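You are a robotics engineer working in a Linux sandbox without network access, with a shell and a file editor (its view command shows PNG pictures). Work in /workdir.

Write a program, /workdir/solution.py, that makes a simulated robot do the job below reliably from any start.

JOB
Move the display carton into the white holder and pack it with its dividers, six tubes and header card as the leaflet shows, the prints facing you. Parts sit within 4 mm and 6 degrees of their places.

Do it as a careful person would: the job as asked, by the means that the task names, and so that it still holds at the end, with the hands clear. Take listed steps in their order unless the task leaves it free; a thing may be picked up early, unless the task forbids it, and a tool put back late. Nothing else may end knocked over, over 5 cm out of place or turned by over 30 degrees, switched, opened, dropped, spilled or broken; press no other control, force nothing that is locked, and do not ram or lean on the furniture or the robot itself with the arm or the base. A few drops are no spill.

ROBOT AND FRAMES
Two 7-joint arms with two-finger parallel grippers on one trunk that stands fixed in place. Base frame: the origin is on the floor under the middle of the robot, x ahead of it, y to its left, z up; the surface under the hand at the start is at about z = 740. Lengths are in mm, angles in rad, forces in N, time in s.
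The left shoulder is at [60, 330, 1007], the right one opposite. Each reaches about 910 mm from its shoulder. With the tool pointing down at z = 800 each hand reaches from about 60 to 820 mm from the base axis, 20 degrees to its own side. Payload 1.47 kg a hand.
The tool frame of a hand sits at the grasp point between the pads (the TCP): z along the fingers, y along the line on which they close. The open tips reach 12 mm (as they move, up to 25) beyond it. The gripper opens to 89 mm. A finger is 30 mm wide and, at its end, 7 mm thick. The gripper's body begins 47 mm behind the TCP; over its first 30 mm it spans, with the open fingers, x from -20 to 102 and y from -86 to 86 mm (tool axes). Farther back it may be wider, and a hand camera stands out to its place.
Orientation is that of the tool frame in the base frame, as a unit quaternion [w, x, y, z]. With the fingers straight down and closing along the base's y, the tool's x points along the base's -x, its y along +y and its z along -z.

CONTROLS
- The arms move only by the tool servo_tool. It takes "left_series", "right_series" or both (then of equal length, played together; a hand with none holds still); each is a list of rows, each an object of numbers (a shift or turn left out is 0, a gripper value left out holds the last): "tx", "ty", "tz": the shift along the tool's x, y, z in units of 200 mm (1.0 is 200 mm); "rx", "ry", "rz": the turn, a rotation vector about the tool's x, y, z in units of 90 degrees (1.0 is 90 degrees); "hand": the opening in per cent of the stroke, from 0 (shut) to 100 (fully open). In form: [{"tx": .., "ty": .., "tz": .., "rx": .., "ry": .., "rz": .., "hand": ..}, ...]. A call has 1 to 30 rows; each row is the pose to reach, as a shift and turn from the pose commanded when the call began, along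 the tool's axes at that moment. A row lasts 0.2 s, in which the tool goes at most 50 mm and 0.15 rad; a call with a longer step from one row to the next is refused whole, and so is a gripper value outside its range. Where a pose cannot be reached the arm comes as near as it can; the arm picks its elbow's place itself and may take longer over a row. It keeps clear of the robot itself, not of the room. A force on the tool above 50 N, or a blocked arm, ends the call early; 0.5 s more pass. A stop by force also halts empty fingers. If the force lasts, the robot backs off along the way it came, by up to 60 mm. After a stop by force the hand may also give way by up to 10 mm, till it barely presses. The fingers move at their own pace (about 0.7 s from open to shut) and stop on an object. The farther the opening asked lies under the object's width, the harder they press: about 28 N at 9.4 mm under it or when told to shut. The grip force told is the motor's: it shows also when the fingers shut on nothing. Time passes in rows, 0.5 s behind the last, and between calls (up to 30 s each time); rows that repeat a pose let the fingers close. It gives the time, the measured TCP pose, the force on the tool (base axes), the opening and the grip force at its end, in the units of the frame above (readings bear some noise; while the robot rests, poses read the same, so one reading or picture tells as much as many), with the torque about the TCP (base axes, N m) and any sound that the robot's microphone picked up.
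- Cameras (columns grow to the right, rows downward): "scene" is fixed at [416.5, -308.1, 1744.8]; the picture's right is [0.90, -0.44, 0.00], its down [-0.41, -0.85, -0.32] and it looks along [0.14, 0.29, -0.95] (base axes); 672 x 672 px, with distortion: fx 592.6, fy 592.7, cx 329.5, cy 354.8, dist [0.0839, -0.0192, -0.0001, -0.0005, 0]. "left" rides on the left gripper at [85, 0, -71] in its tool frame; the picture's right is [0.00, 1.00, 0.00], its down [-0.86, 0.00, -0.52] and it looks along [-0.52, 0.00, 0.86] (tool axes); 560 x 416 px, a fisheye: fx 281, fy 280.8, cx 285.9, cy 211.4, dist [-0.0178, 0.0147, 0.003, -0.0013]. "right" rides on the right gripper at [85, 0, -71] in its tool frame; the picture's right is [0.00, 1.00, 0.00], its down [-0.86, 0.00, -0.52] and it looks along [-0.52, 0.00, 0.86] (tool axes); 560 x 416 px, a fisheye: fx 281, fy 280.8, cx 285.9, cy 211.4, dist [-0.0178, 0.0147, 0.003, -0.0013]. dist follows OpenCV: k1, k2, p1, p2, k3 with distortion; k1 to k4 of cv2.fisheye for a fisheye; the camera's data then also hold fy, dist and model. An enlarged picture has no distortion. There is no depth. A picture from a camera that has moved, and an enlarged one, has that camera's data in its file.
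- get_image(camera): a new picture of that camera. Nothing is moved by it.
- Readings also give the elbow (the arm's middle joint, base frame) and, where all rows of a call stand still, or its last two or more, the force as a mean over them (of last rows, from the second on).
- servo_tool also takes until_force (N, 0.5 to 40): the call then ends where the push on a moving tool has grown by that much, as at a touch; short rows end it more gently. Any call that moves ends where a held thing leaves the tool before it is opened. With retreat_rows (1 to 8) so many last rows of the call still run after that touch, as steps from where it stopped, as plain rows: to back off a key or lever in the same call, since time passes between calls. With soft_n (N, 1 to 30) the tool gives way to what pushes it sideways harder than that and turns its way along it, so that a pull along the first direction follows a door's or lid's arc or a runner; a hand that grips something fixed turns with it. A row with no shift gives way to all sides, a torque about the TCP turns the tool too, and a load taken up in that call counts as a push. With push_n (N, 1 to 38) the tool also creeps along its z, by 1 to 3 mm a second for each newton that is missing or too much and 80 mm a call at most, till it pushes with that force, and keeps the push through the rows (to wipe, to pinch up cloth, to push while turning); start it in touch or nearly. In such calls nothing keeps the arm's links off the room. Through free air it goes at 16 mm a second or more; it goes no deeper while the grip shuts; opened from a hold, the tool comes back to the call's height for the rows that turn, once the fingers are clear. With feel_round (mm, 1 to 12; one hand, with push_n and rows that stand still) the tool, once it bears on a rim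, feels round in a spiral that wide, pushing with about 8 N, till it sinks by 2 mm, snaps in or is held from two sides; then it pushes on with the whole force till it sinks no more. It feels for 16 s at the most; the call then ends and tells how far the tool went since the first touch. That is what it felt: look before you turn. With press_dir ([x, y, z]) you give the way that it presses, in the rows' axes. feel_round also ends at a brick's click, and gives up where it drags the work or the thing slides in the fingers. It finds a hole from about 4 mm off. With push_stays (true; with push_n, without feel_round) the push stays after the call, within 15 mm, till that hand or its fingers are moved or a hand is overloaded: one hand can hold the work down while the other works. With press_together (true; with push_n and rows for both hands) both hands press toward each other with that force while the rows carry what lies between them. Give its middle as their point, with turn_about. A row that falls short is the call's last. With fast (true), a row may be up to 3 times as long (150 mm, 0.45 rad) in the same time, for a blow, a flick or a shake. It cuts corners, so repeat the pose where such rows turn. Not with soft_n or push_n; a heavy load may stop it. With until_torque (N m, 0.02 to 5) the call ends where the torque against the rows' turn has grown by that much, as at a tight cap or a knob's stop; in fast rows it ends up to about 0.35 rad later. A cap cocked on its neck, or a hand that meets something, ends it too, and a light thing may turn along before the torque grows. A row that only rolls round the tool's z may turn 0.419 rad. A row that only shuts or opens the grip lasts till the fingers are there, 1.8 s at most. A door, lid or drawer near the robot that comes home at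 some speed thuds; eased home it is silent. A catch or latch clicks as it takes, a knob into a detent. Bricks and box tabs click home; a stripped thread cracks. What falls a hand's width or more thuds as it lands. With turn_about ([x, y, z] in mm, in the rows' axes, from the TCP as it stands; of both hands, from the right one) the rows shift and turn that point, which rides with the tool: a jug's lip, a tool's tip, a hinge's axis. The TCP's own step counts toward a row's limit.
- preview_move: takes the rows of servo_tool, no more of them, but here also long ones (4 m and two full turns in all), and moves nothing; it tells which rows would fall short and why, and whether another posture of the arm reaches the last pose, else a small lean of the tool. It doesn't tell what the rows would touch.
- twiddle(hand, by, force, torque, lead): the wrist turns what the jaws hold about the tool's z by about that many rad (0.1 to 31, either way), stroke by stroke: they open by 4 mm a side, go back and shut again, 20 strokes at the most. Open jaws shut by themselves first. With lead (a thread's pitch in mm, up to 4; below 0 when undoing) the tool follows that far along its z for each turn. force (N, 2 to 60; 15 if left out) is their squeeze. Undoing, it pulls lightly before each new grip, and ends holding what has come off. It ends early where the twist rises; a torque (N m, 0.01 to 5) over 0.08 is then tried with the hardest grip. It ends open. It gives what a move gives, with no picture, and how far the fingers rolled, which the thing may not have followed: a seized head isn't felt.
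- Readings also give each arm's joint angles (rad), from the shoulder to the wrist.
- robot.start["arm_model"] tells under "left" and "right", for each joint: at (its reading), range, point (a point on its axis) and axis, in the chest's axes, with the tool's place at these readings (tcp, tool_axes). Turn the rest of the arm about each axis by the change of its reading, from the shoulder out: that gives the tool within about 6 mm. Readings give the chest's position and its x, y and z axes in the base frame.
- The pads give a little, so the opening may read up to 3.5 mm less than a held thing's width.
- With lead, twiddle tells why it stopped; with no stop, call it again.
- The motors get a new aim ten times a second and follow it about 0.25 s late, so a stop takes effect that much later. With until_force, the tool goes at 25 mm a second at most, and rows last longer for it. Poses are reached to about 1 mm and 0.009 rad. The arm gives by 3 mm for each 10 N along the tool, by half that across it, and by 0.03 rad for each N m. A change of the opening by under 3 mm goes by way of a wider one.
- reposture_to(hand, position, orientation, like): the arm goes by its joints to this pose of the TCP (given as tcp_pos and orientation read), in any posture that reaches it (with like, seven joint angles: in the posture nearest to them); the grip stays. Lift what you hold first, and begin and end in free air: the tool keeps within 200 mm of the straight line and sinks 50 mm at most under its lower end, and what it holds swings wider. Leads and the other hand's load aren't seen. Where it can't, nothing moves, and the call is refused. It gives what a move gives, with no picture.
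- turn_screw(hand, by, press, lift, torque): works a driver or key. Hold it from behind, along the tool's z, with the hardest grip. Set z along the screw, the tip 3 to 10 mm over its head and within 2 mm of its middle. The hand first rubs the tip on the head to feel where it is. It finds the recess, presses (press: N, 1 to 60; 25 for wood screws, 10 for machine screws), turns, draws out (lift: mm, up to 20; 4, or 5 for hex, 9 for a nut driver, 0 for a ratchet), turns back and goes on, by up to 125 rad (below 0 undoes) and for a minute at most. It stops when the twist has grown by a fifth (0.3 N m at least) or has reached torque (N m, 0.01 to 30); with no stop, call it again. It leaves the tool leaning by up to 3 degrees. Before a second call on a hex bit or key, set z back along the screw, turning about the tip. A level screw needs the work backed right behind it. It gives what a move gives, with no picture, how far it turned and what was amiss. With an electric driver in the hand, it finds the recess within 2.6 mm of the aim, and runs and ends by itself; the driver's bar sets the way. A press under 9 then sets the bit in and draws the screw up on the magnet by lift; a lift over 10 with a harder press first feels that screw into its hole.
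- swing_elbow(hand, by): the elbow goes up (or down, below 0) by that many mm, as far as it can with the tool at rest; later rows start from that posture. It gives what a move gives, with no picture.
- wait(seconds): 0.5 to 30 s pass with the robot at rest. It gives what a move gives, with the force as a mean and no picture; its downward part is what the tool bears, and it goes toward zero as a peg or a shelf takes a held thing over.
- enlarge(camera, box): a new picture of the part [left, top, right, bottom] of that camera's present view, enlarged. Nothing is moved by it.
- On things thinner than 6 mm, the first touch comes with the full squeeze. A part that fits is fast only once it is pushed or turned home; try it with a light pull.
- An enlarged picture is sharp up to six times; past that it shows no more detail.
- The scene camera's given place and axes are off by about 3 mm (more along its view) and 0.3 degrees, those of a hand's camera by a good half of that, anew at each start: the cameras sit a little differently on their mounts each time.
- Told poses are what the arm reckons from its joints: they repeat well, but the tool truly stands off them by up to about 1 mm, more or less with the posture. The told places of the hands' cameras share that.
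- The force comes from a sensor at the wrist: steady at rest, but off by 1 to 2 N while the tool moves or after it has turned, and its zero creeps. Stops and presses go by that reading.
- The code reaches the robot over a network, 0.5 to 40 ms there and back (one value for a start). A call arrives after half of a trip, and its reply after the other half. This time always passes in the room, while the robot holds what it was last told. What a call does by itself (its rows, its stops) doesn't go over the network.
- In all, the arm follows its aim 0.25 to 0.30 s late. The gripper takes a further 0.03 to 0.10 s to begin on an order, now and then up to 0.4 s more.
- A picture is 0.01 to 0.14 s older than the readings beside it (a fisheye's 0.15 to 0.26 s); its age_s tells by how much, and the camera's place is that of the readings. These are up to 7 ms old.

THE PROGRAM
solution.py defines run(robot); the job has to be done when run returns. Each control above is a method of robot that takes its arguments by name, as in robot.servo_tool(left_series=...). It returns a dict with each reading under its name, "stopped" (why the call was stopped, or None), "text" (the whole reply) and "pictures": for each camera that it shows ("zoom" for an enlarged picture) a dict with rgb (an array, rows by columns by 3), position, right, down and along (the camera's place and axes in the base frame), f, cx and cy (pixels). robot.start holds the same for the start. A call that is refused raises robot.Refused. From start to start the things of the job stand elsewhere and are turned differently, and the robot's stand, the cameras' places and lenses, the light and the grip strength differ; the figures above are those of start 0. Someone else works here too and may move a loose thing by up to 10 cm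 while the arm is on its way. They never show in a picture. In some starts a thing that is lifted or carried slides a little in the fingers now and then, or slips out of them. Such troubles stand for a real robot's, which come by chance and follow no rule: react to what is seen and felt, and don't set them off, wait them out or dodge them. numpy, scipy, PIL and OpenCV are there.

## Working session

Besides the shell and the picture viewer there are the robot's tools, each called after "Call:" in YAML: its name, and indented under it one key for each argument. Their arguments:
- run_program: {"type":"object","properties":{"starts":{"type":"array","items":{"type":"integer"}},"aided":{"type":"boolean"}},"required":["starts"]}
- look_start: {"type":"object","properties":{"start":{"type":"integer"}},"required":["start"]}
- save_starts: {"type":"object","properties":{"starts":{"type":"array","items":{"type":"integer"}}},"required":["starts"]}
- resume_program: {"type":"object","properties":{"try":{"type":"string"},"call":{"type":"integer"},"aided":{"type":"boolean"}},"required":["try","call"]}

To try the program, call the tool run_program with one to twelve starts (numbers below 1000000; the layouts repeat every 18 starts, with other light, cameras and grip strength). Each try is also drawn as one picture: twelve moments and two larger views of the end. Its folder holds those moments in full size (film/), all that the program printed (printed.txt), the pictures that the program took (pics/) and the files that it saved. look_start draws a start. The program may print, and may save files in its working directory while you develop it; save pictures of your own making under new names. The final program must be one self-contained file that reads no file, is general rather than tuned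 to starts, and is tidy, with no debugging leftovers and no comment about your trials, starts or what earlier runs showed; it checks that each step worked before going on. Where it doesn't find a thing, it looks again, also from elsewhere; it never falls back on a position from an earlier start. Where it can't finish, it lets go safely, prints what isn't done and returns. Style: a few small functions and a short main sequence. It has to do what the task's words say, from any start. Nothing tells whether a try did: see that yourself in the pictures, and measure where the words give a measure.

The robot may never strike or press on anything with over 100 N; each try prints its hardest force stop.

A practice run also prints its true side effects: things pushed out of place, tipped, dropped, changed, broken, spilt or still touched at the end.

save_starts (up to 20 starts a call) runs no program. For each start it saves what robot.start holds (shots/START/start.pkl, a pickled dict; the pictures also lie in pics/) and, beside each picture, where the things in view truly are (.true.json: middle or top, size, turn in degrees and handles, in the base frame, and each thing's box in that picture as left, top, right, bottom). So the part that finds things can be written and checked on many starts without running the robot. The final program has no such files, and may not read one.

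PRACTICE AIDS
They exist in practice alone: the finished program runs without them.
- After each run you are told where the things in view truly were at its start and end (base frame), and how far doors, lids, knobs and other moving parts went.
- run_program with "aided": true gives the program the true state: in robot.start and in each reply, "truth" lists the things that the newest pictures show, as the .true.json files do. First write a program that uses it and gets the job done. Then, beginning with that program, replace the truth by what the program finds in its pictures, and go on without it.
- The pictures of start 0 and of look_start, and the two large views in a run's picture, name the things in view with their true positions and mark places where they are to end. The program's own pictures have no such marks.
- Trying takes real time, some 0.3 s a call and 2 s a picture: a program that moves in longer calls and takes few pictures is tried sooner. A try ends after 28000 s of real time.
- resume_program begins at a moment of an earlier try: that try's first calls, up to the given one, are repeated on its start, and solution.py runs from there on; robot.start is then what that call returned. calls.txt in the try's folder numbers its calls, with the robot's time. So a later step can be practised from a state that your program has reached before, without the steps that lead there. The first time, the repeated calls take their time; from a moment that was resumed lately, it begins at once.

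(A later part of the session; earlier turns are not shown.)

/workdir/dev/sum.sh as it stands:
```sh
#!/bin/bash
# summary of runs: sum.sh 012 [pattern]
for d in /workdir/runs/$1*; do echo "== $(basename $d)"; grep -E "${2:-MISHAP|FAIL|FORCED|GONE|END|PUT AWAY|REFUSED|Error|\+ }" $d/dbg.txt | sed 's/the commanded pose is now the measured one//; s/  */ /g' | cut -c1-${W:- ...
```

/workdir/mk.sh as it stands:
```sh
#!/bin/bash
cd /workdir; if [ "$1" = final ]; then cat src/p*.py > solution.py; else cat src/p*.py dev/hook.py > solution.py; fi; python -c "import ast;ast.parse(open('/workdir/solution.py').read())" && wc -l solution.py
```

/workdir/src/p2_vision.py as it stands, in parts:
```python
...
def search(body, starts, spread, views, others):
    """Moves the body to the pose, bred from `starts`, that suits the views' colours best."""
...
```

Call:
run_program:
  starts: [150,26,32,138,19,124,147,137,17,109,151,2]
  aided: true

```text
start 150: the program ran to its end; ended at 56 s after 22 calls; force stops 0; side effects: none; picture: runs/018_start150/film.png
truly, at the start (base frame, mm): display carton middle [444.0, 308.0, 773.0], turned 152.0 degrees; long divider middle [700.0, 270.0, 770.0], turned -90.0 degrees; short divider middle [648.0, 316.0, 770.0], turned -90.0 degrees; short divider middle [648.0, 224.0, 770.0], turned -90.0 degrees; display tube middle [443.0, 9.0, 799.0], turned -140.0 degrees; display tube middle [485.0, -293.0, 799.0], turned -111.0 degrees; display tube middle [539.0, 33.0, 805.0], turned -178.0 degrees; display tube middle [755.0, -246.0, 799.0], turned -126.0 degrees; display tube middle [744.0, -63.0, 749.0], turned -94.0 degrees; display tube middle [459.0, -71.0, 799.0], turned 59.0 degrees; header card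 middle [753.0, 270.0, 831.0], turned -90.0 degrees
truly, at the end (base frame, mm): display carton middle [444.0, 308.0, 773.0], turned 152.0 degrees; long divider middle [700.0, 270.0, 770.0], turned -90.0 degrees; short divider middle [648.0, 316.0, 770.0], turned -90.0 degrees; short divider middle [648.0, 224.0, 770.0], turned -90.0 degrees; display tube middle [443.0, 9.0, 799.0], turned -140.0 degrees; display tube middle [485.0, -293.0, 799.0], turned -111.0 degrees; display tube middle [539.0, 33.0, 805.0], turned -178.0 degrees; display tube middle [755.0, -246.0, 799.0], turned -126.0 degrees; display tube middle [744.0, -63.0, 749.0], turned -94.0 degrees; display tube middle [459.0, -71.0, 799.0], turned 59.0 degrees; header card middle [753.0, 270.0, 831.0], turned -90.0 degrees
Not done: carton, long divider, short divider, short divider, cream tube, green tube, pink tube, cream tube, green tube, pink tube, header card

start 26: the program ran to its end; ended at 56 s after 23 calls; force stops 0; side effects: none; picture: runs/018_start26/film.png
truly, at the start (base frame, mm): display carton middle [463.0, 79.0, 773.0], turned 52.0 degrees; long divider middle [700.0, 120.0, 770.0], turned -90.0 degrees; short divider middle [648.0, 166.0, 770.0], turned -90.0 degrees; short divider middle [648.0, 74.0, 770.0], turned -90.0 degrees; display tube middle [404.0, -158.0, 799.0], turned -173.0 degrees; display tube middle [528.0, -410.0, 799.0], turned 127.0 degrees; display tube middle [588.0, -83.0, 805.0], turned 118.0 degrees; display tube middle [641.0, -583.0, 799.0], turned -179.0 degrees; display tube middle [608.0, -216.0, 805.0], turned -148.0 degrees; display tube middle [733.0, -190.0, 799.0], turned 122.0 degrees; header card middle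 [753.0, 120.0, 831.0], turned -90.0 degrees; leaflet middle [915.0, -155.0, 873.0], turned -85.0 degrees
truly, at the end (base frame, mm): display carton middle [463.0, 79.0, 773.0], turned 52.0 degrees; long divider middle [700.0, 120.0, 770.0], turned -90.0 degrees; short divider middle [648.0, 166.0, 770.0], turned -90.0 degrees; short divider middle [648.0, 74.0, 770.0], turned -90.0 degrees; display tube middle [404.0, -158.0, 799.0], turned -173.0 degrees; display tube middle [528.0, -410.0, 799.0], turned 127.0 degrees; display tube middle [588.0, -83.0, 805.0], turned 118.0 degrees; display tube middle [641.0, -583.0, 799.0], turned -179.0 degrees; display tube middle [608.0, -216.0, 805.0], turned -148.0 degrees; display tube middle [733.0, -190.0, 799.0], turned 122.0 degrees; header card middle [753.0, 120.0, 831.0], turned -90.0 degrees
Not done: carton, long divider, short divider, short divider, cream tube, green tube, pink tube, cream tube, green tube, pink tube, header card

start 32: the program ran to its end; ended at 56 s after 21 calls; force stops 0; side effects: none; picture: runs/018_start32/film.png
truly, at the start (base frame, mm): display carton middle [503.0, 342.0, 773.0], turned 66.0 degrees; long divider middle [750.0, 270.0, 770.0], turned -90.0 degrees; short divider middle [698.0, 316.0, 770.0], turned -90.0 degrees; short divider middle [698.0, 224.0, 770.0], turned -90.0 degrees; display tube middle [634.0, -200.0, 805.0], turned -124.0 degrees; display tube middle [818.0, 3.0, 799.0], turned -51.0 degrees; display tube middle [672.0, -169.0, 767.0], turned -163.0 degrees; display tube middle [776.0, -377.0, 799.0], turned -5.0 degrees; display tube middle [730.0, -105.0, 805.0], turned -8.0 degrees; display tube middle [501.0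, -15.0, 799.0], turned 59.0 degrees; header card middle [803.0, 270.0, 831.0], turned -90.0 degrees
truly, at the end (base frame, mm): display carton middle [503.0, 342.0, 773.0], turned 66.0 degrees; long divider middle [750.0, 270.0, 770.0], turned -90.0 degrees; short divider middle [698.0, 316.0, 770.0], turned -90.0 degrees; short divider middle [698.0, 224.0, 770.0], turned -90.0 degrees; display tube middle [634.0, -200.0, 805.0], turned -124.0 degrees; display tube middle [818.0, 3.0, 799.0], turned -51.0 degrees; display tube middle [672.0, -169.0, 767.0], turned -163.0 degrees; display tube middle [776.0, -377.0, 799.0], turned -5.0 degrees; display tube middle [730.0, -105.0, 805.0], turned -8.0 degrees; display tube middle [501.0, -15.0, 799.0], turned 59.0 degrees; header card middle [803.0, 270.0, 831.0], turned -90.0 degrees
Not done: carton, long divider, short divider, short divider, cream tube, green tube, pink tube, cream tube, green tube, pink tube, header card

start 138: the program ran to its end; ended at 55 s after 23 calls; force stops 0; side effects: none; picture: runs/018_start138/film.png
truly, at the start (base frame, mm): display carton middle [444.0, 168.0, 773.0], turned -148.0 degrees; long divider middle [700.0, 120.0, 770.0], turned -90.0 degrees; short divider middle [648.0, 166.0, 770.0], turned -90.0 degrees; short divider middle [648.0, 74.0, 770.0], turned -90.0 degrees; display tube middle [655.0, -141.0, 805.0], turned 4.0 degrees; display tube middle [746.0, -378.0, 799.0], turned -97.0 degrees; display tube middle [590.0, -112.0, 805.0], turned 141.0 degrees; display tube middle [600.0, -217.0, 805.0], turned -47.0 degrees; display tube middle [489.0, -447.0, 799.0], turned -20.0 degrees; display tube middle [472.0, -326.0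, 799.0], turned -117.0 degrees; header card middle [753.0, 120.0, 831.0], turned -90.0 degrees
truly, at the end (base frame, mm): display carton middle [444.0, 168.0, 773.0], turned -148.0 degrees; long divider middle [700.0, 120.0, 770.0], turned -90.0 degrees; short divider middle [648.0, 166.0, 770.0], turned -90.0 degrees; short divider middle [648.0, 74.0, 770.0], turned -90.0 degrees; display tube middle [655.0, -141.0, 805.0], turned 4.0 degrees; display tube middle [746.0, -378.0, 799.0], turned -97.0 degrees; display tube middle [590.0, -112.0, 805.0], turned 141.0 degrees; display tube middle [600.0, -217.0, 805.0], turned -47.0 degrees; display tube middle [489.0, -447.0, 799.0], turned -20.0 degrees; display tube middle [472.0, -326.0, 799.0], turned -117.0 degrees; header card middle [753.0, 120.0, 831.0], turned -90.0 degrees
Not done: carton, long divider, short divider, short divider, cream tube, green tube, pink tube, cream tube, green tube, pink tube, header card

start 19: the program ran to its end; ended at 54 s after 22 calls; force stops 0; side effects: none; picture: runs/018_start19/film.png
truly, at the start (base frame, mm): display carton middle [467.0, 220.0, 773.0], turned 148.0 degrees; long divider middle [700.0, 170.0, 770.0], turned -90.0 degrees; short divider middle [648.0, 216.0, 770.0], turned -90.0 degrees; short divider middle [648.0, 124.0, 770.0], turned -90.0 degrees; display tube middle [530.0, -376.0, 799.0], turned -143.0 degrees; display tube middle [641.0, -92.0, 805.0], turned 85.0 degrees; display tube middle [397.0, -98.0, 799.0], turned 12.0 degrees; display tube middle [708.0, -165.0, 750.0], turned 4.0 degrees; display tube middle [774.0, -281.0, 799.0], turned 82.0 degrees; display tube middle [412.0, -379.0, 799.0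], turned 35.0 degrees; header card middle [753.0, 170.0, 831.0], turned -90.0 degrees
truly, at the end (base frame, mm): display carton middle [467.0, 220.0, 773.0], turned 148.0 degrees; long divider middle [700.0, 170.0, 770.0], turned -90.0 degrees; short divider middle [648.0, 216.0, 770.0], turned -90.0 degrees; short divider middle [648.0, 124.0, 770.0], turned -90.0 degrees; display tube middle [530.0, -376.0, 799.0], turned -143.0 degrees; display tube middle [641.0, -92.0, 805.0], turned 85.0 degrees; display tube middle [397.0, -98.0, 799.0], turned 12.0 degrees; display tube middle [708.0, -165.0, 750.0], turned 4.0 degrees; display tube middle [774.0, -281.0, 799.0], turned 82.0 degrees; display tube middle [412.0, -379.0, 799.0], turned 35.0 degrees; header card middle [753.0, 170.0, 831.0], turned -90.0 degrees
Not done: carton, long divider, short divider, short divider, cream tube, green tube, pink tube, cream tube, green tube, pink tube, header card

start 124: the program ran to its end; ended at 55 s after 23 calls; force stops 0; side effects: none; picture: runs/018_start124/film.png
truly, at the start (base frame, mm): display carton middle [470.0, 255.0, 773.0], turned -85.0 degrees; long divider middle [700.0, 170.0, 770.0], turned -90.0 degrees; short divider middle [648.0, 216.0, 770.0], turned -90.0 degrees; short divider middle [648.0, 124.0, 770.0], turned -90.0 degrees; display tube middle [426.0, -153.0, 799.0], turned -62.0 degrees; display tube middle [475.0, -383.0, 799.0], turned 165.0 degrees; display tube middle [748.0, -330.0, 799.0], turned -174.0 degrees; display tube middle [658.0, -130.0, 805.0], turned 120.0 degrees; display tube middle [381.0, -422.0, 799.0], turned -64.0 degrees; display tube middle [739.0, -219.0, 799.0],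 turned 38.0 degrees; header card middle [753.0, 170.0, 831.0], turned -90.0 degrees
truly, at the end (base frame, mm): display carton middle [470.0, 255.0, 773.0], turned -85.0 degrees; long divider middle [700.0, 170.0, 770.0], turned -90.0 degrees; short divider middle [648.0, 216.0, 770.0], turned -90.0 degrees; short divider middle [648.0, 124.0, 770.0], turned -90.0 degrees; display tube middle [426.0, -153.0, 799.0], turned -62.0 degrees; display tube middle [475.0, -383.0, 799.0], turned 165.0 degrees; display tube middle [748.0, -330.0, 799.0], turned -174.0 degrees; display tube middle [658.0, -130.0, 805.0], turned 120.0 degrees; display tube middle [381.0, -422.0, 799.0], turned -64.0 degrees; display tube middle [739.0, -219.0, 799.0], turned 38.0 degrees; header card middle [753.0, 170.0, 831.0], turned -90.0 degrees
Not done: carton, long divider, short divider, short divider, cream tube, green tube, pink tube, cream tube, green tube, pink tube, header card

start 147: the program ran to its end; ended at 54 s after 22 calls; force stops 0; side effects: none; picture: runs/018_start147/film.png
truly, at the start (base frame, mm): display carton middle [456.0, 107.0, 773.0], turned 53.0 degrees; long divider middle [700.0, 170.0, 770.0], turned -90.0 degrees; short divider middle [648.0, 216.0, 770.0], turned -90.0 degrees; short divider middle [648.0, 124.0, 770.0], turned -90.0 degrees; display tube middle [339.0, -211.0, 799.0], turned -67.0 degrees; display tube middle [452.0, -181.0, 799.0], turned 93.0 degrees; display tube middle [515.0, -269.0, 799.0], turned 164.0 degrees; display tube middle [482.0, -335.0, 799.0], turned -26.0 degrees; display tube middle [505.0, -429.0, 799.0], turned 22.0 degrees; display tube middle [728.0, -181.0, 799.0],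 turned 148.0 degrees; header card middle [753.0, 170.0, 831.0], turned -90.0 degrees
truly, at the end (base frame, mm): display carton middle [456.0, 107.0, 773.0], turned 53.0 degrees; long divider middle [700.0, 170.0, 770.0], turned -90.0 degrees; short divider middle [648.0, 216.0, 770.0], turned -90.0 degrees; short divider middle [648.0, 124.0, 770.0], turned -90.0 degrees; display tube middle [339.0, -211.0, 799.0], turned -67.0 degrees; display tube middle [452.0, -181.0, 799.0], turned 93.0 degrees; display tube middle [515.0, -269.0, 799.0], turned 164.0 degrees; display tube middle [482.0, -335.0, 799.0], turned -26.0 degrees; display tube middle [505.0, -429.0, 799.0], turned 22.0 degrees; display tube middle [728.0, -181.0, 799.0], turned 148.0 degrees; header card middle [753.0, 170.0, 831.0], turned -90.0 degrees
Not done: carton, long divider, short divider, short divider, cream tube, green tube, pink tube, cream tube, green tube, pink tube, header card

start 137: the program ran to its end; ended at 56 s after 23 calls; force stops 0; side effects: none; picture: runs/018_start137/film.png
truly, at the start (base frame, mm): display carton middle [483.0, 214.0, 773.0], turned -6.0 degrees; long divider middle [700.0, 170.0, 770.0], turned -90.0 degrees; short divider middle [648.0, 216.0, 770.0], turned -90.0 degrees; short divider middle [648.0, 124.0, 770.0], turned -90.0 degrees; display tube middle [460.0, -21.0, 799.0], turned 10.0 degrees; display tube middle [756.0, -208.0, 799.0], turned 22.0 degrees; display tube middle [437.0, -199.0, 799.0], turned 87.0 degrees; display tube middle [708.0, -522.0, 799.0], turned 95.0 degrees; display tube middle [465.0, -413.0, 749.0], turned 94.0 degrees; display tube middle [513.0, -274.0, 799.0], turned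 -6.0 degrees; header card middle [753.0, 170.0, 831.0], turned -90.0 degrees
truly, at the end (base frame, mm): display carton middle [483.0, 214.0, 773.0], turned -6.0 degrees; long divider middle [700.0, 170.0, 770.0], turned -90.0 degrees; short divider middle [648.0, 216.0, 770.0], turned -90.0 degrees; short divider middle [648.0, 124.0, 770.0], turned -90.0 degrees; display tube middle [460.0, -21.0, 799.0], turned 10.0 degrees; display tube middle [756.0, -208.0, 799.0], turned 22.0 degrees; display tube middle [437.0, -199.0, 799.0], turned 87.0 degrees; display tube middle [708.0, -522.0, 799.0], turned 95.0 degrees; display tube middle [465.0, -413.0, 749.0], turned 94.0 degrees; display tube middle [513.0, -274.0, 799.0], turned -6.0 degrees; header card middle [753.0, 170.0, 831.0], turned -90.0 degrees
Not done: carton, long divider, short divider, short divider, cream tube, green tube, pink tube, cream tube, green tube, pink tube, header card

start 17: the program ran to its end; ended at 55 s after 22 calls; force stops 0; side effects: none; picture: runs/018_start17/film.png
truly, at the start (base frame, mm): display carton middle [464.0, 119.0, 773.0], turned -92.0 degrees; long divider middle [700.0, 170.0, 770.0], turned -90.0 degrees; short divider middle [648.0, 216.0, 770.0], turned -90.0 degrees; short divider middle [648.0, 124.0, 770.0], turned -90.0 degrees; display tube middle [530.0, -439.0, 799.0], turned -35.0 degrees; display tube middle [784.0, -228.0, 799.0], turned -138.0 degrees; display tube middle [601.0, -54.0, 805.0], turned 57.0 degrees; display tube middle [761.0, -149.0, 799.0], turned -91.0 degrees; display tube middle [415.0, -349.0, 799.0], turned 177.0 degrees; display tube middle [662.0, -200.0, 805.0], turned 43.0 degrees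; header card middle [753.0, 170.0, 831.0], turned -90.0 degrees
truly, at the end (base frame, mm): display carton middle [464.0, 119.0, 773.0], turned -92.0 degrees; long divider middle [700.0, 170.0, 770.0], turned -90.0 degrees; short divider middle [648.0, 216.0, 770.0], turned -90.0 degrees; short divider middle [648.0, 124.0, 770.0], turned -90.0 degrees; display tube middle [530.0, -439.0, 799.0], turned -35.0 degrees; display tube middle [784.0, -228.0, 799.0], turned -138.0 degrees; display tube middle [601.0, -54.0, 805.0], turned 57.0 degrees; display tube middle [761.0, -149.0, 799.0], turned -91.0 degrees; display tube middle [415.0, -349.0, 799.0], turned 177.0 degrees; display tube middle [662.0, -200.0, 805.0], turned 43.0 degrees; header card middle [753.0, 170.0, 831.0], turned -90.0 degrees
Not done: carton, long divider, short divider, short divider, cream tube, green tube, pink tube, cream tube, green tube, pink tube, header card

start 109: the program ran to its end; ended at 56 s after 24 calls; force stops 0; side effects: none; picture: runs/018_start109/film.png
truly, at the start (base frame, mm): display carton middle [467.0, 220.0, 773.0], turned 148.0 degrees; long divider middle [700.0, 170.0, 770.0], turned -90.0 degrees; short divider middle [648.0, 216.0, 770.0], turned -90.0 degrees; short divider middle [648.0, 124.0, 770.0], turned -90.0 degrees; display tube middle [530.0, -376.0, 799.0], turned -143.0 degrees; display tube middle [641.0, -93.0, 805.0], turned 85.0 degrees; display tube middle [397.0, -98.0, 799.0], turned 12.0 degrees; display tube middle [708.0, -165.0, 750.0], turned 4.0 degrees; display tube middle [774.0, -281.0, 799.0], turned 82.0 degrees; display tube middle [411.0, -379.0, 799.0], turned 34.0 degrees; header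 card middle [753.0, 170.0, 831.0], turned -90.0 degrees; leaflet middle [927.0, -134.0, 873.0], turned -90.0 degrees
truly, at the end (base frame, mm): display carton middle [467.0, 220.0, 773.0], turned 148.0 degrees; long divider middle [700.0, 170.0, 770.0], turned -90.0 degrees; short divider middle [648.0, 216.0, 770.0], turned -90.0 degrees; short divider middle [648.0, 124.0, 770.0], turned -90.0 degrees; display tube middle [530.0, -376.0, 799.0], turned -143.0 degrees; display tube middle [641.0, -93.0, 805.0], turned 85.0 degrees; display tube middle [397.0, -98.0, 799.0], turned 12.0 degrees; display tube middle [708.0, -165.0, 750.0], turned 4.0 degrees; display tube middle [774.0, -281.0, 799.0], turned 82.0 degrees; display tube middle [411.0, -379.0, 799.0], turned 34.0 degrees; header card middle [753.0, 170.0, 831.0], turned -90.0 degrees
Not done: carton, long divider, short divider, short divider, cream tube, green tube, pink tube, cream tube, green tube, pink tube, header card

start 151: the program ran to its end; ended at 55 s after 23 calls; force stops 0; side effects: none; picture: runs/018_start151/film.png
truly, at the start (base frame, mm): display carton middle [486.0, 142.0, 773.0], turned 153.0 degrees; long divider middle [700.0, 220.0, 770.0], turned -90.0 degrees; short divider middle [648.0, 266.0, 770.0], turned -90.0 degrees; short divider middle [648.0, 174.0, 770.0], turned -90.0 degrees; display tube middle [774.0, -109.0, 749.0], turned -87.0 degrees; display tube middle [486.0, -91.0, 799.0], turned -3.0 degrees; display tube middle [767.0, -364.0, 749.0], turned 91.0 degrees; display tube middle [485.0, -326.0, 749.0], turned 77.0 degrees; display tube middle [571.0, -84.0, 805.0], turned -4.0 degrees; display tube middle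 [467.0, -382.0, 799.0], turned -30.0 degrees; header card middle [753.0, 220.0, 831.0], turned -90.0 degrees
truly, at the end (base frame, mm): display carton middle [486.0, 142.0, 773.0], turned 153.0 degrees; long divider middle [700.0, 220.0, 770.0], turned -90.0 degrees; short divider middle [648.0, 266.0, 770.0], turned -90.0 degrees; short divider middle [648.0, 174.0, 770.0], turned -90.0 degrees; display tube middle [774.0, -109.0, 749.0], turned -87.0 degrees; display tube middle [486.0, -91.0, 799.0], turned -3.0 degrees; display tube middle [767.0, -364.0, 749.0], turned 91.0 degrees; display tube middle [485.0, -326.0, 749.0], turned 77.0 degrees; display tube middle [571.0, -84.0, 805.0], turned -4.0 degrees; display tube middle [467.0, -382.0, 799.0], turned -30.0 degrees; header card middle [753.0, 220.0, 831.0], turned -90.0 degrees
Not done: carton, long divider, short divider, short divider, cream tube, green tube, pink tube, cream tube, green tube, pink tube, header card

start 2: the program ran to its end; ended at 56 s after 22 calls; force stops 0; side effects: none; picture: runs/018_start2/film.png
truly, at the start (base frame, mm): display carton middle [455.0, 196.0, 773.0], turned -163.0 degrees; long divider middle [700.0, 120.0, 770.0], turned -90.0 degrees; short divider middle [648.0, 166.0, 770.0], turned -90.0 degrees; short divider middle [648.0, 74.0, 770.0], turned -90.0 degrees; display tube middle [480.0, -121.0, 799.0], turned 68.0 degrees; display tube middle [529.0, -450.0, 799.0], turned -151.0 degrees; display tube middle [477.0, -238.0, 799.0], turned -146.0 degrees; display tube middle [730.0, -233.0, 799.0], turned -161.0 degrees; display tube middle [580.0, -259.0, 805.0], turned 3.0 degrees; display tube middle [740.0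, -86.0, 799.0], turned 49.0 degrees; header card middle [753.0, 120.0, 831.0], turned -90.0 degrees
truly, at the end (base frame, mm): display carton middle [455.0, 196.0, 773.0], turned -163.0 degrees; long divider middle [700.0, 120.0, 770.0], turned -90.0 degrees; short divider middle [648.0, 166.0, 770.0], turned -90.0 degrees; short divider middle [648.0, 74.0, 770.0], turned -90.0 degrees; display tube middle [480.0, -121.0, 799.0], turned 68.0 degrees; display tube middle [529.0, -450.0, 799.0], turned -151.0 degrees; display tube middle [477.0, -238.0, 799.0], turned -146.0 degrees; display tube middle [730.0, -233.0, 799.0], turned -161.0 degrees; display tube middle [580.0, -259.0, 805.0], turned 3.0 degrees; display tube middle [740.0, -86.0, 799.0], turned 49.0 degrees; header card middle [753.0, 120.0, 831.0], turned -90.0 degrees
Not done: carton, long divider, short divider, short divider, cream tube, green tube, pink tube, cream tube, green tube, pink tube, header card
```

```bash
cd /workdir/dev; cat > sv.py <<'E'
import sys,glob,re
for d in sorted(glob.glob(f'/workdir/runs/{sys.argv[1]}*')):
    L=[l for l in open(d+'/dbg.txt') if 'see#' in l]; n=L[0].split()[0]
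    out=[]
    for l in L:
        if l.split()[0]!=n: continue
        m=re.search(r'see#\d+ (\w+).*? (ok|FAIL) (\[.*?\])',l); e=re.search(r'ERR\[(.*?)\]',l)
        er=max(abs(float(x)) for x in e.group(1).split()) if e else 0
        out.append(('!' if m.group(2)=='FAIL' else '')+m.group(1)[:3]+str(max(eval(m.group(3))))+(f'<{er:.0f}>' if er>4 else ''))
    late=[l for l in L if l.split()[0]!=n]; worst=max(max(abs(float(x)) for x in e.group(1).split()) for l in late if (e:=re.search(r'ERR\[(.*?)\]',l)))
    print(d.split('_')[-1],*out,'| worst',worst,'fails',sum('FAIL' in l for l in late))
E
python sv.py 018; ls ../runs | tail -14 | tr '\n' ' '
```

```text
start109 par1.4 par1.1 lea1.66 tra1.58 hol1.48 rac1.08 car1.4 hea1.65 lon1.52 sho1.54 sho1.48 pin1.41 gre1.43 cre1.38 pin1.29 gre1.47<5> cre1.49 | worst 2.9 fails 0
start124 par1.32 par1.12 lea1.5 tra1.59 hol1.43 rac0.95 car1.49 hea1.6 lon1.43 sho1.46 sho1.36 pin1.42 gre1.47 cre1.51 pin1.41 gre1.28 cre1.53 | worst 1.2 fails 0
start137 par1.43 par1.11 lea1.4 tra1.58 hol1.59 rac1.05 car1.57 hea1.75 lon1.55 sho1.58 sho1.46 pin1.45 gre1.28 cre1.47 pin1.25 gre1.21 cre1.41 | worst 1.7 fails 0
start138 par1.32 par1.08 lea1.5 tra1.53 hol1.22 rac0.95 car1.54 hea1.51 lon1.51 sho1.55 sho1.52 pin1.33 gre1.34 cre1.43 pin1.38 gre1.27 cre1.51 | worst 1.4 fails 0
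start147 par1.25 par1.13 lea1.67 tra1.57 hol1.44 rac0.97 car1.41 hea1.56 lon1.42 sho1.52 sho1.37 pin1.35 gre1.38 cre1.33 pin1.31 gre1.46 cre1.43 | worst 1.3 fails 0
start150 par1.51 par1.15 lea1.62 tra1.73 hol1.53 rac0.95 car1.5 hea1.53 lon1.57 sho1.53 sho1.5 pin1.47 gre1.38 cre1.43 pin1.21 gre1.48 cre1.53 | worst 2.6 fails 0
start151 par1.39 par1.18 lea1.51 tra1.62 hol1.4 rac0.98 car1.42 hea1.5 lon1.48 sho1.5 sho1.38 pin1.25 gre1.43 cre1.37 pin1.39<4> gre1.25 cre1.46 | worst 2.2 fails 0
start17 par1.51 par1.14 lea1.62 tra1.65 hol1.46 rac1.06 car1.62 hea1.67 lon1.4 sho1.49 sho1.4 pin1.39 gre1.3 cre1.51 pin1.53 gre1.49 cre1.66 | worst 1.9 fails 0
start19 par1.51 par1.08 lea1.68 tra1.68 hol1.54 rac1.05 car1.51 hea1.69 lon1.46 sho1.5 sho1.48 pin1.45 gre1.53 cre1.37 pin1.33 gre1.38 cre1.54 | worst 1.8 fails 0
start2 par1.31 par1.08 lea1.49 tra1.3 hol1.4 rac0.94 car1.47 hea1.46 lon1.39 sho1.4 sho1.42 pin1.36 gre1.27<5> cre1.3 pin1.26 gre1.34 cre1.65 | worst 2.0 fails 0
start26 par1.29 par1.05 lea1.33 tra1.45 hol1.16 rac0.87 car1.4 hea1.57 lon1.47 sho1.38 sho1.39 pin1.35 gre1.23 cre1.4 pin1.21 gre1.44<9> cre1.44 | worst 2.1 fails 0
start32 par1.08 par1.31 lea1.52 tra1.33 hol1.39 rac0.9 car1.39 hea1.45 lon1.49 sho1.45 sho1.49 pin1.4 gre1.41 cre1.51 pin1.25 gre1.46 cre1.31 | worst 1.9 fails 0
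014_start95 014_start99 018_start109 018_start124 018_start137 018_start138 018_start147 018_start150 018_start151 018_start17 018_start19 018_start2 018_start26 018_start32 
```

```bash
cd /workdir; echo '{}' > dev/cfg.json; ./mk.sh
```

```text
1583 solution.py
```

Call:
run_program:
  starts: [162,164,166,168,170,173,174,175,176,178,179,171]
  aided: true

```text
start 162: the program ran to its end; ended at 729 s after 396 calls; force stops 0; side effects: none; picture: runs/019_start162/film.png
truly, at the start (base frame, mm): display carton middle [458.0, 72.0, 773.0], turned -53.0 degrees; long divider middle [700.0, 120.0, 770.0], turned -90.0 degrees; short divider middle [648.0, 166.0, 770.0], turned -90.0 degrees; short divider middle [648.0, 74.0, 770.0], turned -90.0 degrees; display tube middle [544.0, -122.0, 805.0], turned 43.0 degrees; display tube middle [472.0, -298.0, 799.0], turned 12.0 degrees; display tube middle [704.0, -107.0, 799.0], turned 40.0 degrees; display tube middle [741.0, -241.0, 799.0], turned -49.0 degrees; display tube middle [444.0, -76.0, 799.0], turned 179.0 degrees; display tube middle [561.0, -318.0, 767.0], turned 1.0 degrees; header card middle [753.0, 120.0, 831.0], turned -90.0 degrees
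truly, at the end (base frame, mm): display carton middle [608.0, -150.0, 779.0], turned -90.0 degrees; long divider middle [607.0, -150.0, 773.0], turned -90.0 degrees; short divider middle [606.0, -174.0, 773.0], turned 0.0 degrees; short divider middle [606.0, -125.0, 773.0], turned -180.0 degrees; display tube middle [586.0, -101.0, 808.0], turned 90.0 degrees; display tube middle [627.0, -100.0, 808.0], turned 90.0 degrees; display tube middle [626.0, -149.0, 808.0], turned 90.0 degrees; display tube middle [586.0, -150.0, 808.0], turned 91.0 degrees; display tube middle [627.0, -199.0, 808.0], turned -90.0 degrees; display tube middle [586.0, -199.0, 808.0], turned -90.0 degrees; header card middle [651.0, -150.0, 834.0], turned -90.0 degrees
The display is packed.

start 164: the program ran to its end; ended at 764 s after 420 calls; force stops 0; side effects: none; picture: runs/019_start164/film.png
truly, at the start (base frame, mm): display carton middle [455.0, 196.0, 773.0], turned -163.0 degrees; long divider middle [700.0, 120.0, 770.0], turned -90.0 degrees; short divider middle [648.0, 166.0, 770.0], turned -90.0 degrees; short divider middle [648.0, 74.0, 770.0], turned -90.0 degrees; display tube middle [480.0, -121.0, 799.0], turned 68.0 degrees; display tube middle [529.0, -450.0, 799.0], turned -151.0 degrees; display tube middle [477.0, -238.0, 799.0], turned -146.0 degrees; display tube middle [730.0, -233.0, 799.0], turned -161.0 degrees; display tube middle [580.0, -259.0, 805.0], turned 3.0 degrees; display tube middle [740.0, -86.0, 799.0], turned 49.0 degrees; header card middle [753.0, 120.0, 831.0], turned -90.0 degrees
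truly, at the end (base frame, mm): display carton middle [608.0, -149.0, 779.0], turned -90.0 degrees; long divider middle [606.0, -149.0, 773.0], turned -90.0 degrees; short divider middle [607.0, -174.0, 773.0], turned 0.0 degrees; short divider middle [606.0, -125.0, 773.0], turned 180.0 degrees; display tube middle [626.0, -100.0, 808.0], turned 90.0 degrees; display tube middle [585.0, -100.0, 808.0], turned -90.0 degrees; display tube middle [627.0, -149.0, 808.0], turned -90.0 degrees; display tube middle [585.0, -151.0, 808.0], turned -90.0 degrees; display tube middle [627.0, -198.0, 808.0], turned 90.0 degrees; display tube middle [586.0, -198.0, 808.0], turned 90.0 degrees; header card middle [651.0, -150.0, 834.0], turned -90.0 degrees
carton: the fingers missed the carton
The display is packed.

start 166: the program ran to its end; ended at 772 s after 444 calls; force stops 0; side effects: none; picture: runs/019_start166/film.png
truly, at the start (base frame, mm): display carton middle [479.0, 197.0, 773.0], turned 91.0 degrees; long divider middle [700.0, 220.0, 770.0], turned -90.0 degrees; short divider middle [648.0, 266.0, 770.0], turned -90.0 degrees; short divider middle [648.0, 174.0, 770.0], turned -90.0 degrees; display tube middle [733.0, -466.0, 799.0], turned 158.0 degrees; display tube middle [473.0, -394.0, 799.0], turned -132.0 degrees; display tube middle [477.0, -135.0, 799.0], turned 153.0 degrees; display tube middle [762.0, -394.0, 799.0], turned 100.0 degrees; display tube middle [789.0, -217.0, 799.0], turned 26.0 degrees; display tube middle [615.0, -211.0, 764.0], turned 41.0 degrees; header card middle [753.0, 220.0, 831.0], turned -90.0 degrees
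truly, at the end (base frame, mm): display carton middle [607.0, -50.0, 779.0], turned -90.0 degrees; long divider middle [605.0, -50.0, 773.0], turned -90.0 degrees; short divider middle [605.0, -75.0, 773.0], turned 0.0 degrees; short divider middle [605.0, -26.0, 773.0], turned 0.0 degrees; display tube middle [585.0, 0.0, 808.0], turned 90.0 degrees; display tube middle [626.0, 0.0, 808.0], turned -90.0 degrees; display tube middle [626.0, -49.0, 808.0], turned -90.0 degrees; display tube middle [584.0, -50.0, 808.0], turned -90.0 degrees; display tube middle [626.0, -99.0, 808.0], turned 90.0 degrees; display tube middle [584.0, -99.0, 808.0], turned -90.0 degrees; header card middle [650.0, -49.0, 834.0], turned -90.0 degrees
pink tube: no way to pass the pink tube on
header card: stopped (left hand): the held thing left the tool; the commanded pose is now the measured one
The display is packed.

start 168: the program ran to its end; ended at 690 s after 380 calls; force stops 0; side effects: none; picture: runs/019_start168/film.png
truly, at the start (base frame, mm): display carton middle [444.0, 308.0, 773.0], turned 152.0 degrees; long divider middle [700.0, 270.0, 770.0], turned -90.0 degrees; short divider middle [648.0, 316.0, 770.0], turned -90.0 degrees; short divider middle [648.0, 224.0, 770.0], turned -90.0 degrees; display tube middle [443.0, 9.0, 799.0], turned -140.0 degrees; display tube middle [485.0, -293.0, 799.0], turned -111.0 degrees; display tube middle [539.0, 33.0, 805.0], turned -178.0 degrees; display tube middle [755.0, -246.0, 799.0], turned -126.0 degrees; display tube middle [744.0, -63.0, 749.0], turned -94.0 degrees; display tube middle [459.0, -71.0, 799.0], turned 59.0 degrees; header card middle [753.0, 270.0, 831.0], turned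 -90.0 degrees; leaflet middle [901.0, -35.0, 873.0], turned -88.0 degrees
truly, at the end (base frame, mm): display carton middle [608.0, 0.0, 779.0], turned -90.0 degrees; long divider middle [606.0, -1.0, 773.0], turned -90.0 degrees; short divider middle [606.0, -25.0, 773.0], turned 0.0 degrees; short divider middle [606.0, 24.0, 773.0], turned 0.0 degrees; display tube middle [627.0, 49.0, 808.0], turned 90.0 degrees; display tube middle [586.0, 49.0, 808.0], turned -90.0 degrees; display tube middle [627.0, 0.0, 808.0], turned 90.0 degrees; display tube middle [586.0, 0.0, 808.0], turned -90.0 degrees; display tube middle [586.0, -49.0, 808.0], turned 90.0 degrees; display tube middle [627.0, -49.0, 808.0], turned 90.0 degrees; header card middle [651.0, 0.0, 834.0], turned -90.0 degrees
The display is packed.

start 170: the program ran to its end; ended at 716 s after 396 calls; force stops 0; side effects: none; picture: runs/019_start170/film.png
truly, at the start (base frame, mm): display carton middle [463.0, 79.0, 773.0], turned 52.0 degrees; long divider middle [700.0, 120.0, 770.0], turned -90.0 degrees; short divider middle [648.0, 166.0, 770.0], turned -90.0 degrees; short divider middle [648.0, 74.0, 770.0], turned -90.0 degrees; display tube middle [404.0, -158.0, 799.0], turned -173.0 degrees; display tube middle [528.0, -410.0, 799.0], turned 127.0 degrees; display tube middle [588.0, -83.0, 805.0], turned 118.0 degrees; display tube middle [641.0, -583.0, 799.0], turned -179.0 degrees; display tube middle [608.0, -216.0, 805.0], turned -148.0 degrees; display tube middle [733.0, -190.0, 799.0], turned 122.0 degrees; header card middle [753.0, 120.0, 831.0], turned -90.0 degrees
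truly, at the end (base frame, mm): display carton middle [608.0, -150.0, 779.0], turned -90.0 degrees; long divider middle [606.0, -150.0, 773.0], turned -90.0 degrees; short divider middle [606.0, -175.0, 773.0], turned 0.0 degrees; short divider middle [607.0, -126.0, 773.0], turned 180.0 degrees; display tube middle [627.0, -101.0, 808.0], turned -90.0 degrees; display tube middle [586.0, -101.0, 808.0], turned -90.0 degrees; display tube middle [626.0, -151.0, 808.0], turned 90.0 degrees; display tube middle [586.0, -150.0, 808.0], turned -90.0 degrees; display tube middle [627.0, -199.0, 808.0], turned -90.0 degrees; display tube middle [586.0, -199.0, 808.0], turned -90.0 degrees; header card middle [650.0, -149.0, 834.0], turned -90.0 degrees
The display is packed.

start 173: the program ran to its end; ended at 818 s after 457 calls; force stops 0; side effects: none; picture: runs/019_start173/film.png
truly, at the start (base frame, mm): display carton middle [483.0, 214.0, 773.0], turned -6.0 degrees; long divider middle [700.0, 170.0, 770.0], turned -90.0 degrees; short divider middle [648.0, 216.0, 770.0], turned -90.0 degrees; short divider middle [648.0, 124.0, 770.0], turned -90.0 degrees; display tube middle [460.0, -21.0, 799.0], turned 10.0 degrees; display tube middle [756.0, -208.0, 799.0], turned 22.0 degrees; display tube middle [437.0, -199.0, 799.0], turned 87.0 degrees; display tube middle [708.0, -522.0, 799.0], turned 95.0 degrees; display tube middle [465.0, -413.0, 749.0], turned 94.0 degrees; display tube middle [513.0, -274.0, 799.0], turned -6.0 degrees; header card middle [753.0, 170.0, 831.0], turned -90.0 degrees
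truly, at the end (base frame, mm): display carton middle [608.0, -99.0, 779.0], turned -90.0 degrees; long divider middle [605.0, -100.0, 773.0], turned -90.0 degrees; short divider middle [606.0, -125.0, 773.0], turned 0.0 degrees; short divider middle [605.0, -76.0, 773.0], turned 0.0 degrees; display tube middle [626.0, -50.0, 808.0], turned 90.0 degrees; display tube middle [586.0, -51.0, 808.0], turned -90.0 degrees; display tube middle [585.0, -99.0, 808.0], turned -90.0 degrees; display tube middle [626.0, -99.0, 808.0], turned -90.0 degrees; display tube middle [586.0, -148.0, 808.0], turned 90.0 degrees; display tube middle [626.0, -149.0, 808.0], turned 90.0 degrees; header card middle [649.0, -100.0, 834.0], turned -90.0 degrees
green tube: stopped (right hand): the held thing left the tool; the commanded pose is now the measured one
cream tube: stopped (right hand): the held thing left the tool; the commanded pose is now the measured one
The display is packed.

start 174: the program ran to its end; ended at 769 s after 421 calls; force stops 0; side effects: none; picture: runs/019_start174/film.png
truly, at the start (base frame, mm): display carton middle [444.0, 168.0, 773.0], turned -148.0 degrees; long divider middle [700.0, 120.0, 770.0], turned -90.0 degrees; short divider middle [648.0, 166.0, 770.0], turned -90.0 degrees; short divider middle [648.0, 74.0, 770.0], turned -90.0 degrees; display tube middle [655.0, -141.0, 805.0], turned 4.0 degrees; display tube middle [746.0, -378.0, 799.0], turned -97.0 degrees; display tube middle [590.0, -112.0, 805.0], turned 141.0 degrees; display tube middle [600.0, -217.0, 805.0], turned -47.0 degrees; display tube middle [489.0, -447.0, 799.0], turned -20.0 degrees; display tube middle [472.0, -326.0, 799.0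], turned -117.0 degrees; header card middle [753.0, 120.0, 831.0], turned -90.0 degrees
truly, at the end (base frame, mm): display carton middle [608.0, -150.0, 779.0], turned -90.0 degrees; long divider middle [606.0, -151.0, 773.0], turned -90.0 degrees; short divider middle [606.0, -175.0, 773.0], turned 0.0 degrees; short divider middle [607.0, -126.0, 773.0], turned 180.0 degrees; display tube middle [626.0, -101.0, 808.0], turned 90.0 degrees; display tube middle [586.0, -102.0, 808.0], turned -90.0 degrees; display tube middle [627.0, -150.0, 808.0], turned -90.0 degrees; display tube middle [586.0, -150.0, 808.0], turned -90.0 degrees; display tube middle [627.0, -199.0, 808.0], turned 90.0 degrees; display tube middle [586.0, -199.0, 808.0], turned -90.0 degrees; header card middle [652.0, -150.0, 834.0], turned -90.0 degrees
The display is packed.

start 175: the program ran to its end; ended at 706 s after 396 calls; force stops 0; side effects: none; picture: runs/019_start175/film.png
truly, at the start (base frame, mm): display carton middle [459.0, 73.0, 773.0], turned -12.0 degrees; long divider middle [700.0, 120.0, 770.0], turned -90.0 degrees; short divider middle [648.0, 166.0, 770.0], turned -90.0 degrees; short divider middle [648.0, 74.0, 770.0], turned -90.0 degrees; display tube middle [736.0, -159.0, 799.0], turned 13.0 degrees; display tube middle [677.0, -250.0, 805.0], turned -155.0 degrees; display tube middle [489.0, -392.0, 799.0], turned -11.0 degrees; display tube middle [656.0, -584.0, 799.0], turned 97.0 degrees; display tube middle [785.0, -425.0, 799.0], turned 10.0 degrees; display tube middle [613.0, -112.0, 805.0], turned -34.0 degrees; header card middle [753.0, 120.0, 831.0], turned -90.0 degrees
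truly, at the end (base frame, mm): display carton middle [608.0, -150.0, 779.0], turned -90.0 degrees; long divider middle [606.0, -150.0, 773.0], turned -90.0 degrees; short divider middle [606.0, -174.0, 773.0], turned 1.0 degrees; short divider middle [606.0, -125.0, 773.0], turned -180.0 degrees; display tube middle [585.0, -100.0, 808.0], turned -90.0 degrees; display tube middle [626.0, -100.0, 808.0], turned -90.0 degrees; display tube middle [626.0, -149.0, 808.0], turned 90.0 degrees; display tube middle [586.0, -149.0, 808.0], turned -89.0 degrees; display tube middle [586.0, -199.0, 808.0], turned 90.0 degrees; display tube middle [628.0, -198.0, 808.0], turned 90.0 degrees; header card middle [652.0, -149.0, 834.0], turned -90.0 degrees
The display is packed.

start 176: the program ran to its end; ended at 923 s after 510 calls; force stops 0; side effects: none; picture: runs/019_start176/film.png
truly, at the start (base frame, mm): display carton middle [502.0, 342.0, 773.0], turned 66.0 degrees; long divider middle [750.0, 270.0, 770.0], turned -90.0 degrees; short divider middle [698.0, 316.0, 770.0], turned -90.0 degrees; short divider middle [698.0, 224.0, 770.0], turned -90.0 degrees; display tube middle [634.0, -200.0, 805.0], turned -124.0 degrees; display tube middle [818.0, 4.0, 799.0], turned -51.0 degrees; display tube middle [672.0, -169.0, 767.0], turned -163.0 degrees; display tube middle [776.0, -376.0, 799.0], turned -5.0 degrees; display tube middle [730.0, -104.0, 805.0], turned -8.0 degrees; display tube middle [501.0, -15.0, 799.0], turned 59.0 degrees; header card middle [803.0, 270.0, 831.0], turned -90.0 degrees
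truly, at the end (base frame, mm): display carton middle [657.0, 1.0, 779.0], turned -90.0 degrees; long divider middle [655.0, 0.0, 773.0], turned -90.0 degrees; short divider middle [655.0, -24.0, 773.0], turned 0.0 degrees; short divider middle [655.0, 25.0, 773.0], turned 0.0 degrees; display tube middle [676.0, 50.0, 808.0], turned -91.0 degrees; display tube middle [635.0, 49.0, 808.0], turned -90.0 degrees; display tube middle [635.0, 1.0, 808.0], turned 90.0 degrees; display tube middle [676.0, 1.0, 808.0], turned 90.0 degrees; display tube middle [634.0, -48.0, 808.0], turned -90.0 degrees; display tube middle [675.0, -48.0, 808.0], turned 90.0 degrees; header card middle [700.0, 0.0, 834.0], turned -90.0 degrees
carton: stopped (right hand): the held thing left the tool; the commanded pose is now the measured one
pink tube: stopped (right hand): the held thing left the tool; the commanded pose is now the measured one
pink tube: no way to pass the pink tube on
The display is packed.

start 178: the program ran to its end; ended at 826 s after 463 calls; force stops 0; side effects: none; picture: runs/019_start178/film.png
truly, at the start (base frame, mm): display carton middle [470.0, 255.0, 773.0], turned -85.0 degrees; long divider middle [700.0, 170.0, 770.0], turned -90.0 degrees; short divider middle [648.0, 216.0, 770.0], turned -90.0 degrees; short divider middle [648.0, 124.0, 770.0], turned -90.0 degrees; display tube middle [426.0, -153.0, 799.0], turned -62.0 degrees; display tube middle [475.0, -383.0, 799.0], turned 165.0 degrees; display tube middle [748.0, -330.0, 799.0], turned -174.0 degrees; display tube middle [658.0, -130.0, 805.0], turned 120.0 degrees; display tube middle [381.0, -422.0, 799.0], turned -64.0 degrees; display tube middle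 [739.0, -219.0, 799.0], turned 38.0 degrees; header card middle [753.0, 170.0, 831.0], turned -90.0 degrees; taped parcel middle [925.0, 330.0, 775.0], turned -92.0 degrees
truly, at the end (base frame, mm): display carton middle [608.0, -100.0, 779.0], turned -90.0 degrees; long divider middle [606.0, -100.0, 773.0], turned -90.0 degrees; short divider middle [606.0, -125.0, 773.0], turned 0.0 degrees; short divider middle [606.0, -76.0, 773.0], turned 0.0 degrees; display tube middle [586.0, -51.0, 808.0], turned -90.0 degrees; display tube middle [626.0, -51.0, 808.0], turned -90.0 degrees; display tube middle [586.0, -100.0, 808.0], turned -90.0 degrees; display tube middle [626.0, -100.0, 808.0], turned -90.0 degrees; display tube middle [627.0, -149.0, 808.0], turned 90.0 degrees; display tube middle [584.0, -150.0, 808.0], turned 90.0 degrees; header card middle [649.0, -99.0, 834.0], turned -90.0 degrees
carton: out of reach
carton: the carton slipped out
The display is packed.

start 179: the program ran to its end; ended at 718 s after 406 calls; force stops 0; side effects: none; picture: runs/019_start179/film.png
truly, at the start (base frame, mm): display carton middle [464.0, 119.0, 773.0], turned -92.0 degrees; long divider middle [700.0, 170.0, 770.0], turned -90.0 degrees; short divider middle [648.0, 216.0, 770.0], turned -90.0 degrees; short divider middle [648.0, 124.0, 770.0], turned -90.0 degrees; display tube middle [530.0, -439.0, 799.0], turned -35.0 degrees; display tube middle [784.0, -228.0, 799.0], turned -138.0 degrees; display tube middle [601.0, -54.0, 805.0], turned 57.0 degrees; display tube middle [761.0, -149.0, 799.0], turned -91.0 degrees; display tube middle [415.0, -349.0, 799.0], turned 177.0 degrees; display tube middle [662.0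, -200.0, 805.0], turned 43.0 degrees; header card middle [753.0, 170.0, 831.0], turned -90.0 degrees
truly, at the end (base frame, mm): display carton middle [608.0, -100.0, 779.0], turned -90.0 degrees; long divider middle [606.0, -100.0, 773.0], turned -90.0 degrees; short divider middle [606.0, -124.0, 773.0], turned 1.0 degrees; short divider middle [606.0, -75.0, 773.0], turned 0.0 degrees; display tube middle [627.0, -50.0, 808.0], turned 90.0 degrees; display tube middle [586.0, -51.0, 808.0], turned 90.0 degrees; display tube middle [627.0, -99.0, 808.0], turned -90.0 degrees; display tube middle [586.0, -99.0, 808.0], turned -90.0 degrees; display tube middle [627.0, -148.0, 808.0], turned -90.0 degrees; display tube middle [586.0, -148.0, 808.0], turned 90.0 degrees; header card middle [648.0, -100.0, 834.0], turned -90.0 degrees
The display is packed.

start 171: the program ran to its end; ended at 600 s after 332 calls; force stops 0; side effects: none; picture: runs/019_start171/film.png
truly, at the start (base frame, mm): display carton middle [365.0, 105.0, 773.0], turned 29.0 degrees; long divider middle [700.0, 270.0, 770.0], turned -90.0 degrees; short divider middle [648.0, 316.0, 770.0], turned -90.0 degrees; short divider middle [648.0, 224.0, 770.0], turned -90.0 degrees; display tube middle [760.0, -37.0, 799.0], turned 178.0 degrees; display tube middle [424.0, -175.0, 799.0], turned 19.0 degrees; display tube middle [745.0, -116.0, 799.0], turned 167.0 degrees; display tube middle [475.0, -334.0, 799.0], turned 77.0 degrees; display tube middle [724.0, -381.0, 799.0], turned 31.0 degrees; display tube middle [443.0, -88.0, 799.0], turned 70.0 degrees; header card middle [753.0, 270.0, 831.0], turned -90.0 degrees; taped parcel middle [925.0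, 430.0, 775.0], turned -92.0 degrees
truly, at the end (base frame, mm): display carton middle [608.0, 0.0, 779.0], turned -90.0 degrees; long divider middle [606.0, 0.0, 773.0], turned -90.0 degrees; short divider middle [606.0, -25.0, 773.0], turned 0.0 degrees; short divider middle [606.0, 25.0, 773.0], turned 0.0 degrees; display tube middle [586.0, 49.0, 808.0], turned -90.0 degrees; display tube middle [626.0, 48.0, 808.0], turned 90.0 degrees; display tube middle [586.0, -1.0, 808.0], turned -90.0 degrees; display tube middle [626.0, 0.0, 808.0], turned 90.0 degrees; display tube middle [586.0, -49.0, 808.0], turned 90.0 degrees; display tube middle [627.0, -49.0, 808.0], turned 90.0 degrees; header card middle [650.0, -1.0, 834.0], turned -90.0 degrees
The display is packed.
```

```bash
cd /workdir/dev; N=30 W=170 ./sum.sh 019 "MISHAP|FAIL|GONE|END|PUT AWAY|REFUSED|Error"
```

```text
== 019_start162
[396 729s] END wall 1765 cpu 273
== 019_start164
[63 152s] MISHAP the fingers missed the carton
[82 172s] see#36 carton FAIL [0.76, 1.0] [424.5 199.1 740. ] y107.6 t0.0 moved 31.5/179.6 ERR[ 10.5 -33.9 -0. ] y-178.4 t0.0
[420 764s] END wall 1836 cpu 295
== 019_start166
[290 516s] MISHAP no way to pass the pink tube on
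[290 516s] PUT AWAY
[353 620s] REFUSED reposture_to it found no way there; nothing moved {'position': array([ 583.3, -98.2, 1033.6]), 'like': array([ 0.7, 0.8, 0. , 0.7, -0. , 1.6, -0.9])}
[353 620s] MISHAP it found no way there; nothing moved
[386 672s] MISHAP stopped (left hand): the held thing left the tool; 
[407 696s] see#69 header card FAIL [1.08] [762.7 226.4 782.7] y-0.8 t3.2 moved 6.5/0.4 ERR[ 3.8 -1.5 36.6] y-0.8 t2.2
[444 772s] END wall 1784 cpu 260
== 019_start168
[380 690s] END wall 1694 cpu 258
== 019_start170
[19 24s] see#14 pink tube FAIL [0.39, 0.44, 0.53] [428.6 498.9 756. ] y-105.2 t97.5 moved 990.3/132.8 ERR[-144. 638.4 -56.7] y46.8 t97.5
[396 716s] END wall 1786 cpu 287
== 019_start171
[332 600s] END wall 1466 cpu 220
== 019_start173
[179 331s] MISHAP stopped (right hand): the held thing left the tool; 
[197 351s] low [('green tube', 0.16, 7757)] GONE ['green tube']
[262 473s] MISHAP stopped (right hand): the held thing left the tool; 
[281 493s] see#58 cream tube FAIL [0.75] [ 756.4 -207.8 816.3] y112.6 t0.3 moved 0.6/1.0 ERR[ 1.4 0.5 76.3] y0.6 t0.3
[388 689s] see#68 pink tube FAIL [0.9, 0.94, 0.91] [411.1 -45.7 830.7] y96.1 t58.4 moved 1.1/5.3 ERR[ 1.1 -2.7 -0.4] y0.1 t0.4
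[457 818s] END wall 1886 cpu 291
== 019_start174
[421 769s] END wall 1811 cpu 290
== 019_start175
[396 706s] END wall 1736 cpu 273
== 019_start176
[38 111s] MISHAP stopped (right hand): the held thing left the tool; 
[56 129s] low [('pink tube', 0.0, 22236)] GONE ['pink tube']
[344 623s] MISHAP stopped (right hand): the held thing left the tool; 
[363 643s] low [('pink tube', 0.1, 11946)] GONE ['pink tube']
[387 696s] see#66 pink tube FAIL [0.54, 0.66, 0.65] [345.5 -52.1 852.7] y-128.4 t77.6 moved 22.0/35.5 ERR[-18.3 -15.3 3.4] y-26.4 t17.6
[390 708s] MISHAP no way to pass the pink tube on
[390 708s] PUT AWAY
[413 742s] low [('pink tube', 0.06, 7931)] GONE ['pink tube']
[450 825s] REFUSED reposture_to it found no way there; nothing moved {'position': array([ 627.5, -51.1, 1105.5]), 'like': array([ 0.5, 0.6, 0. , 0.9, 0. , 1.6, -1.1])}
[450 825s] MISHAP it found no way there; nothing moved
[510 923s] END wall 1994 cpu 317
== 019_start178
[72 160s] see#36 carton FAIL [0.87, 0.87, 1.07, 0.92, 1.06, 0.91] [617.4 -97.9 813.5] y-0.2 t43.8 moved 23.1/44.0 ERR[-12.3 -1.3 15.3] y-0.2 t38.8
[82 186s] MISHAP out of reach
[82 186s] PUT AWAY
[140 272s] see#43 carton FAIL [0.71, 0.67, 1.02, 1.06, 0.98, 1.02] [ 623.7 -109.7 779.6] y-179.9 t59.0 moved 59.7/179.7 ERR[-12.6 -9.8 17.6] y-179.9 t59.0
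[140 272s] MISHAP the carton slipped out
[160 302s] see#44 carton FAIL [1.05, 1.06] [ 623.8 -110.1 779.6] y0.3 t59.0 moved 0.4/179.9 ERR[-12.5 -10.3 17.6] y0.3 t59.0
[463 826s] END wall 2041 cpu 325
== 019_start179
[406 718s] END wall 1702 cpu 250
```

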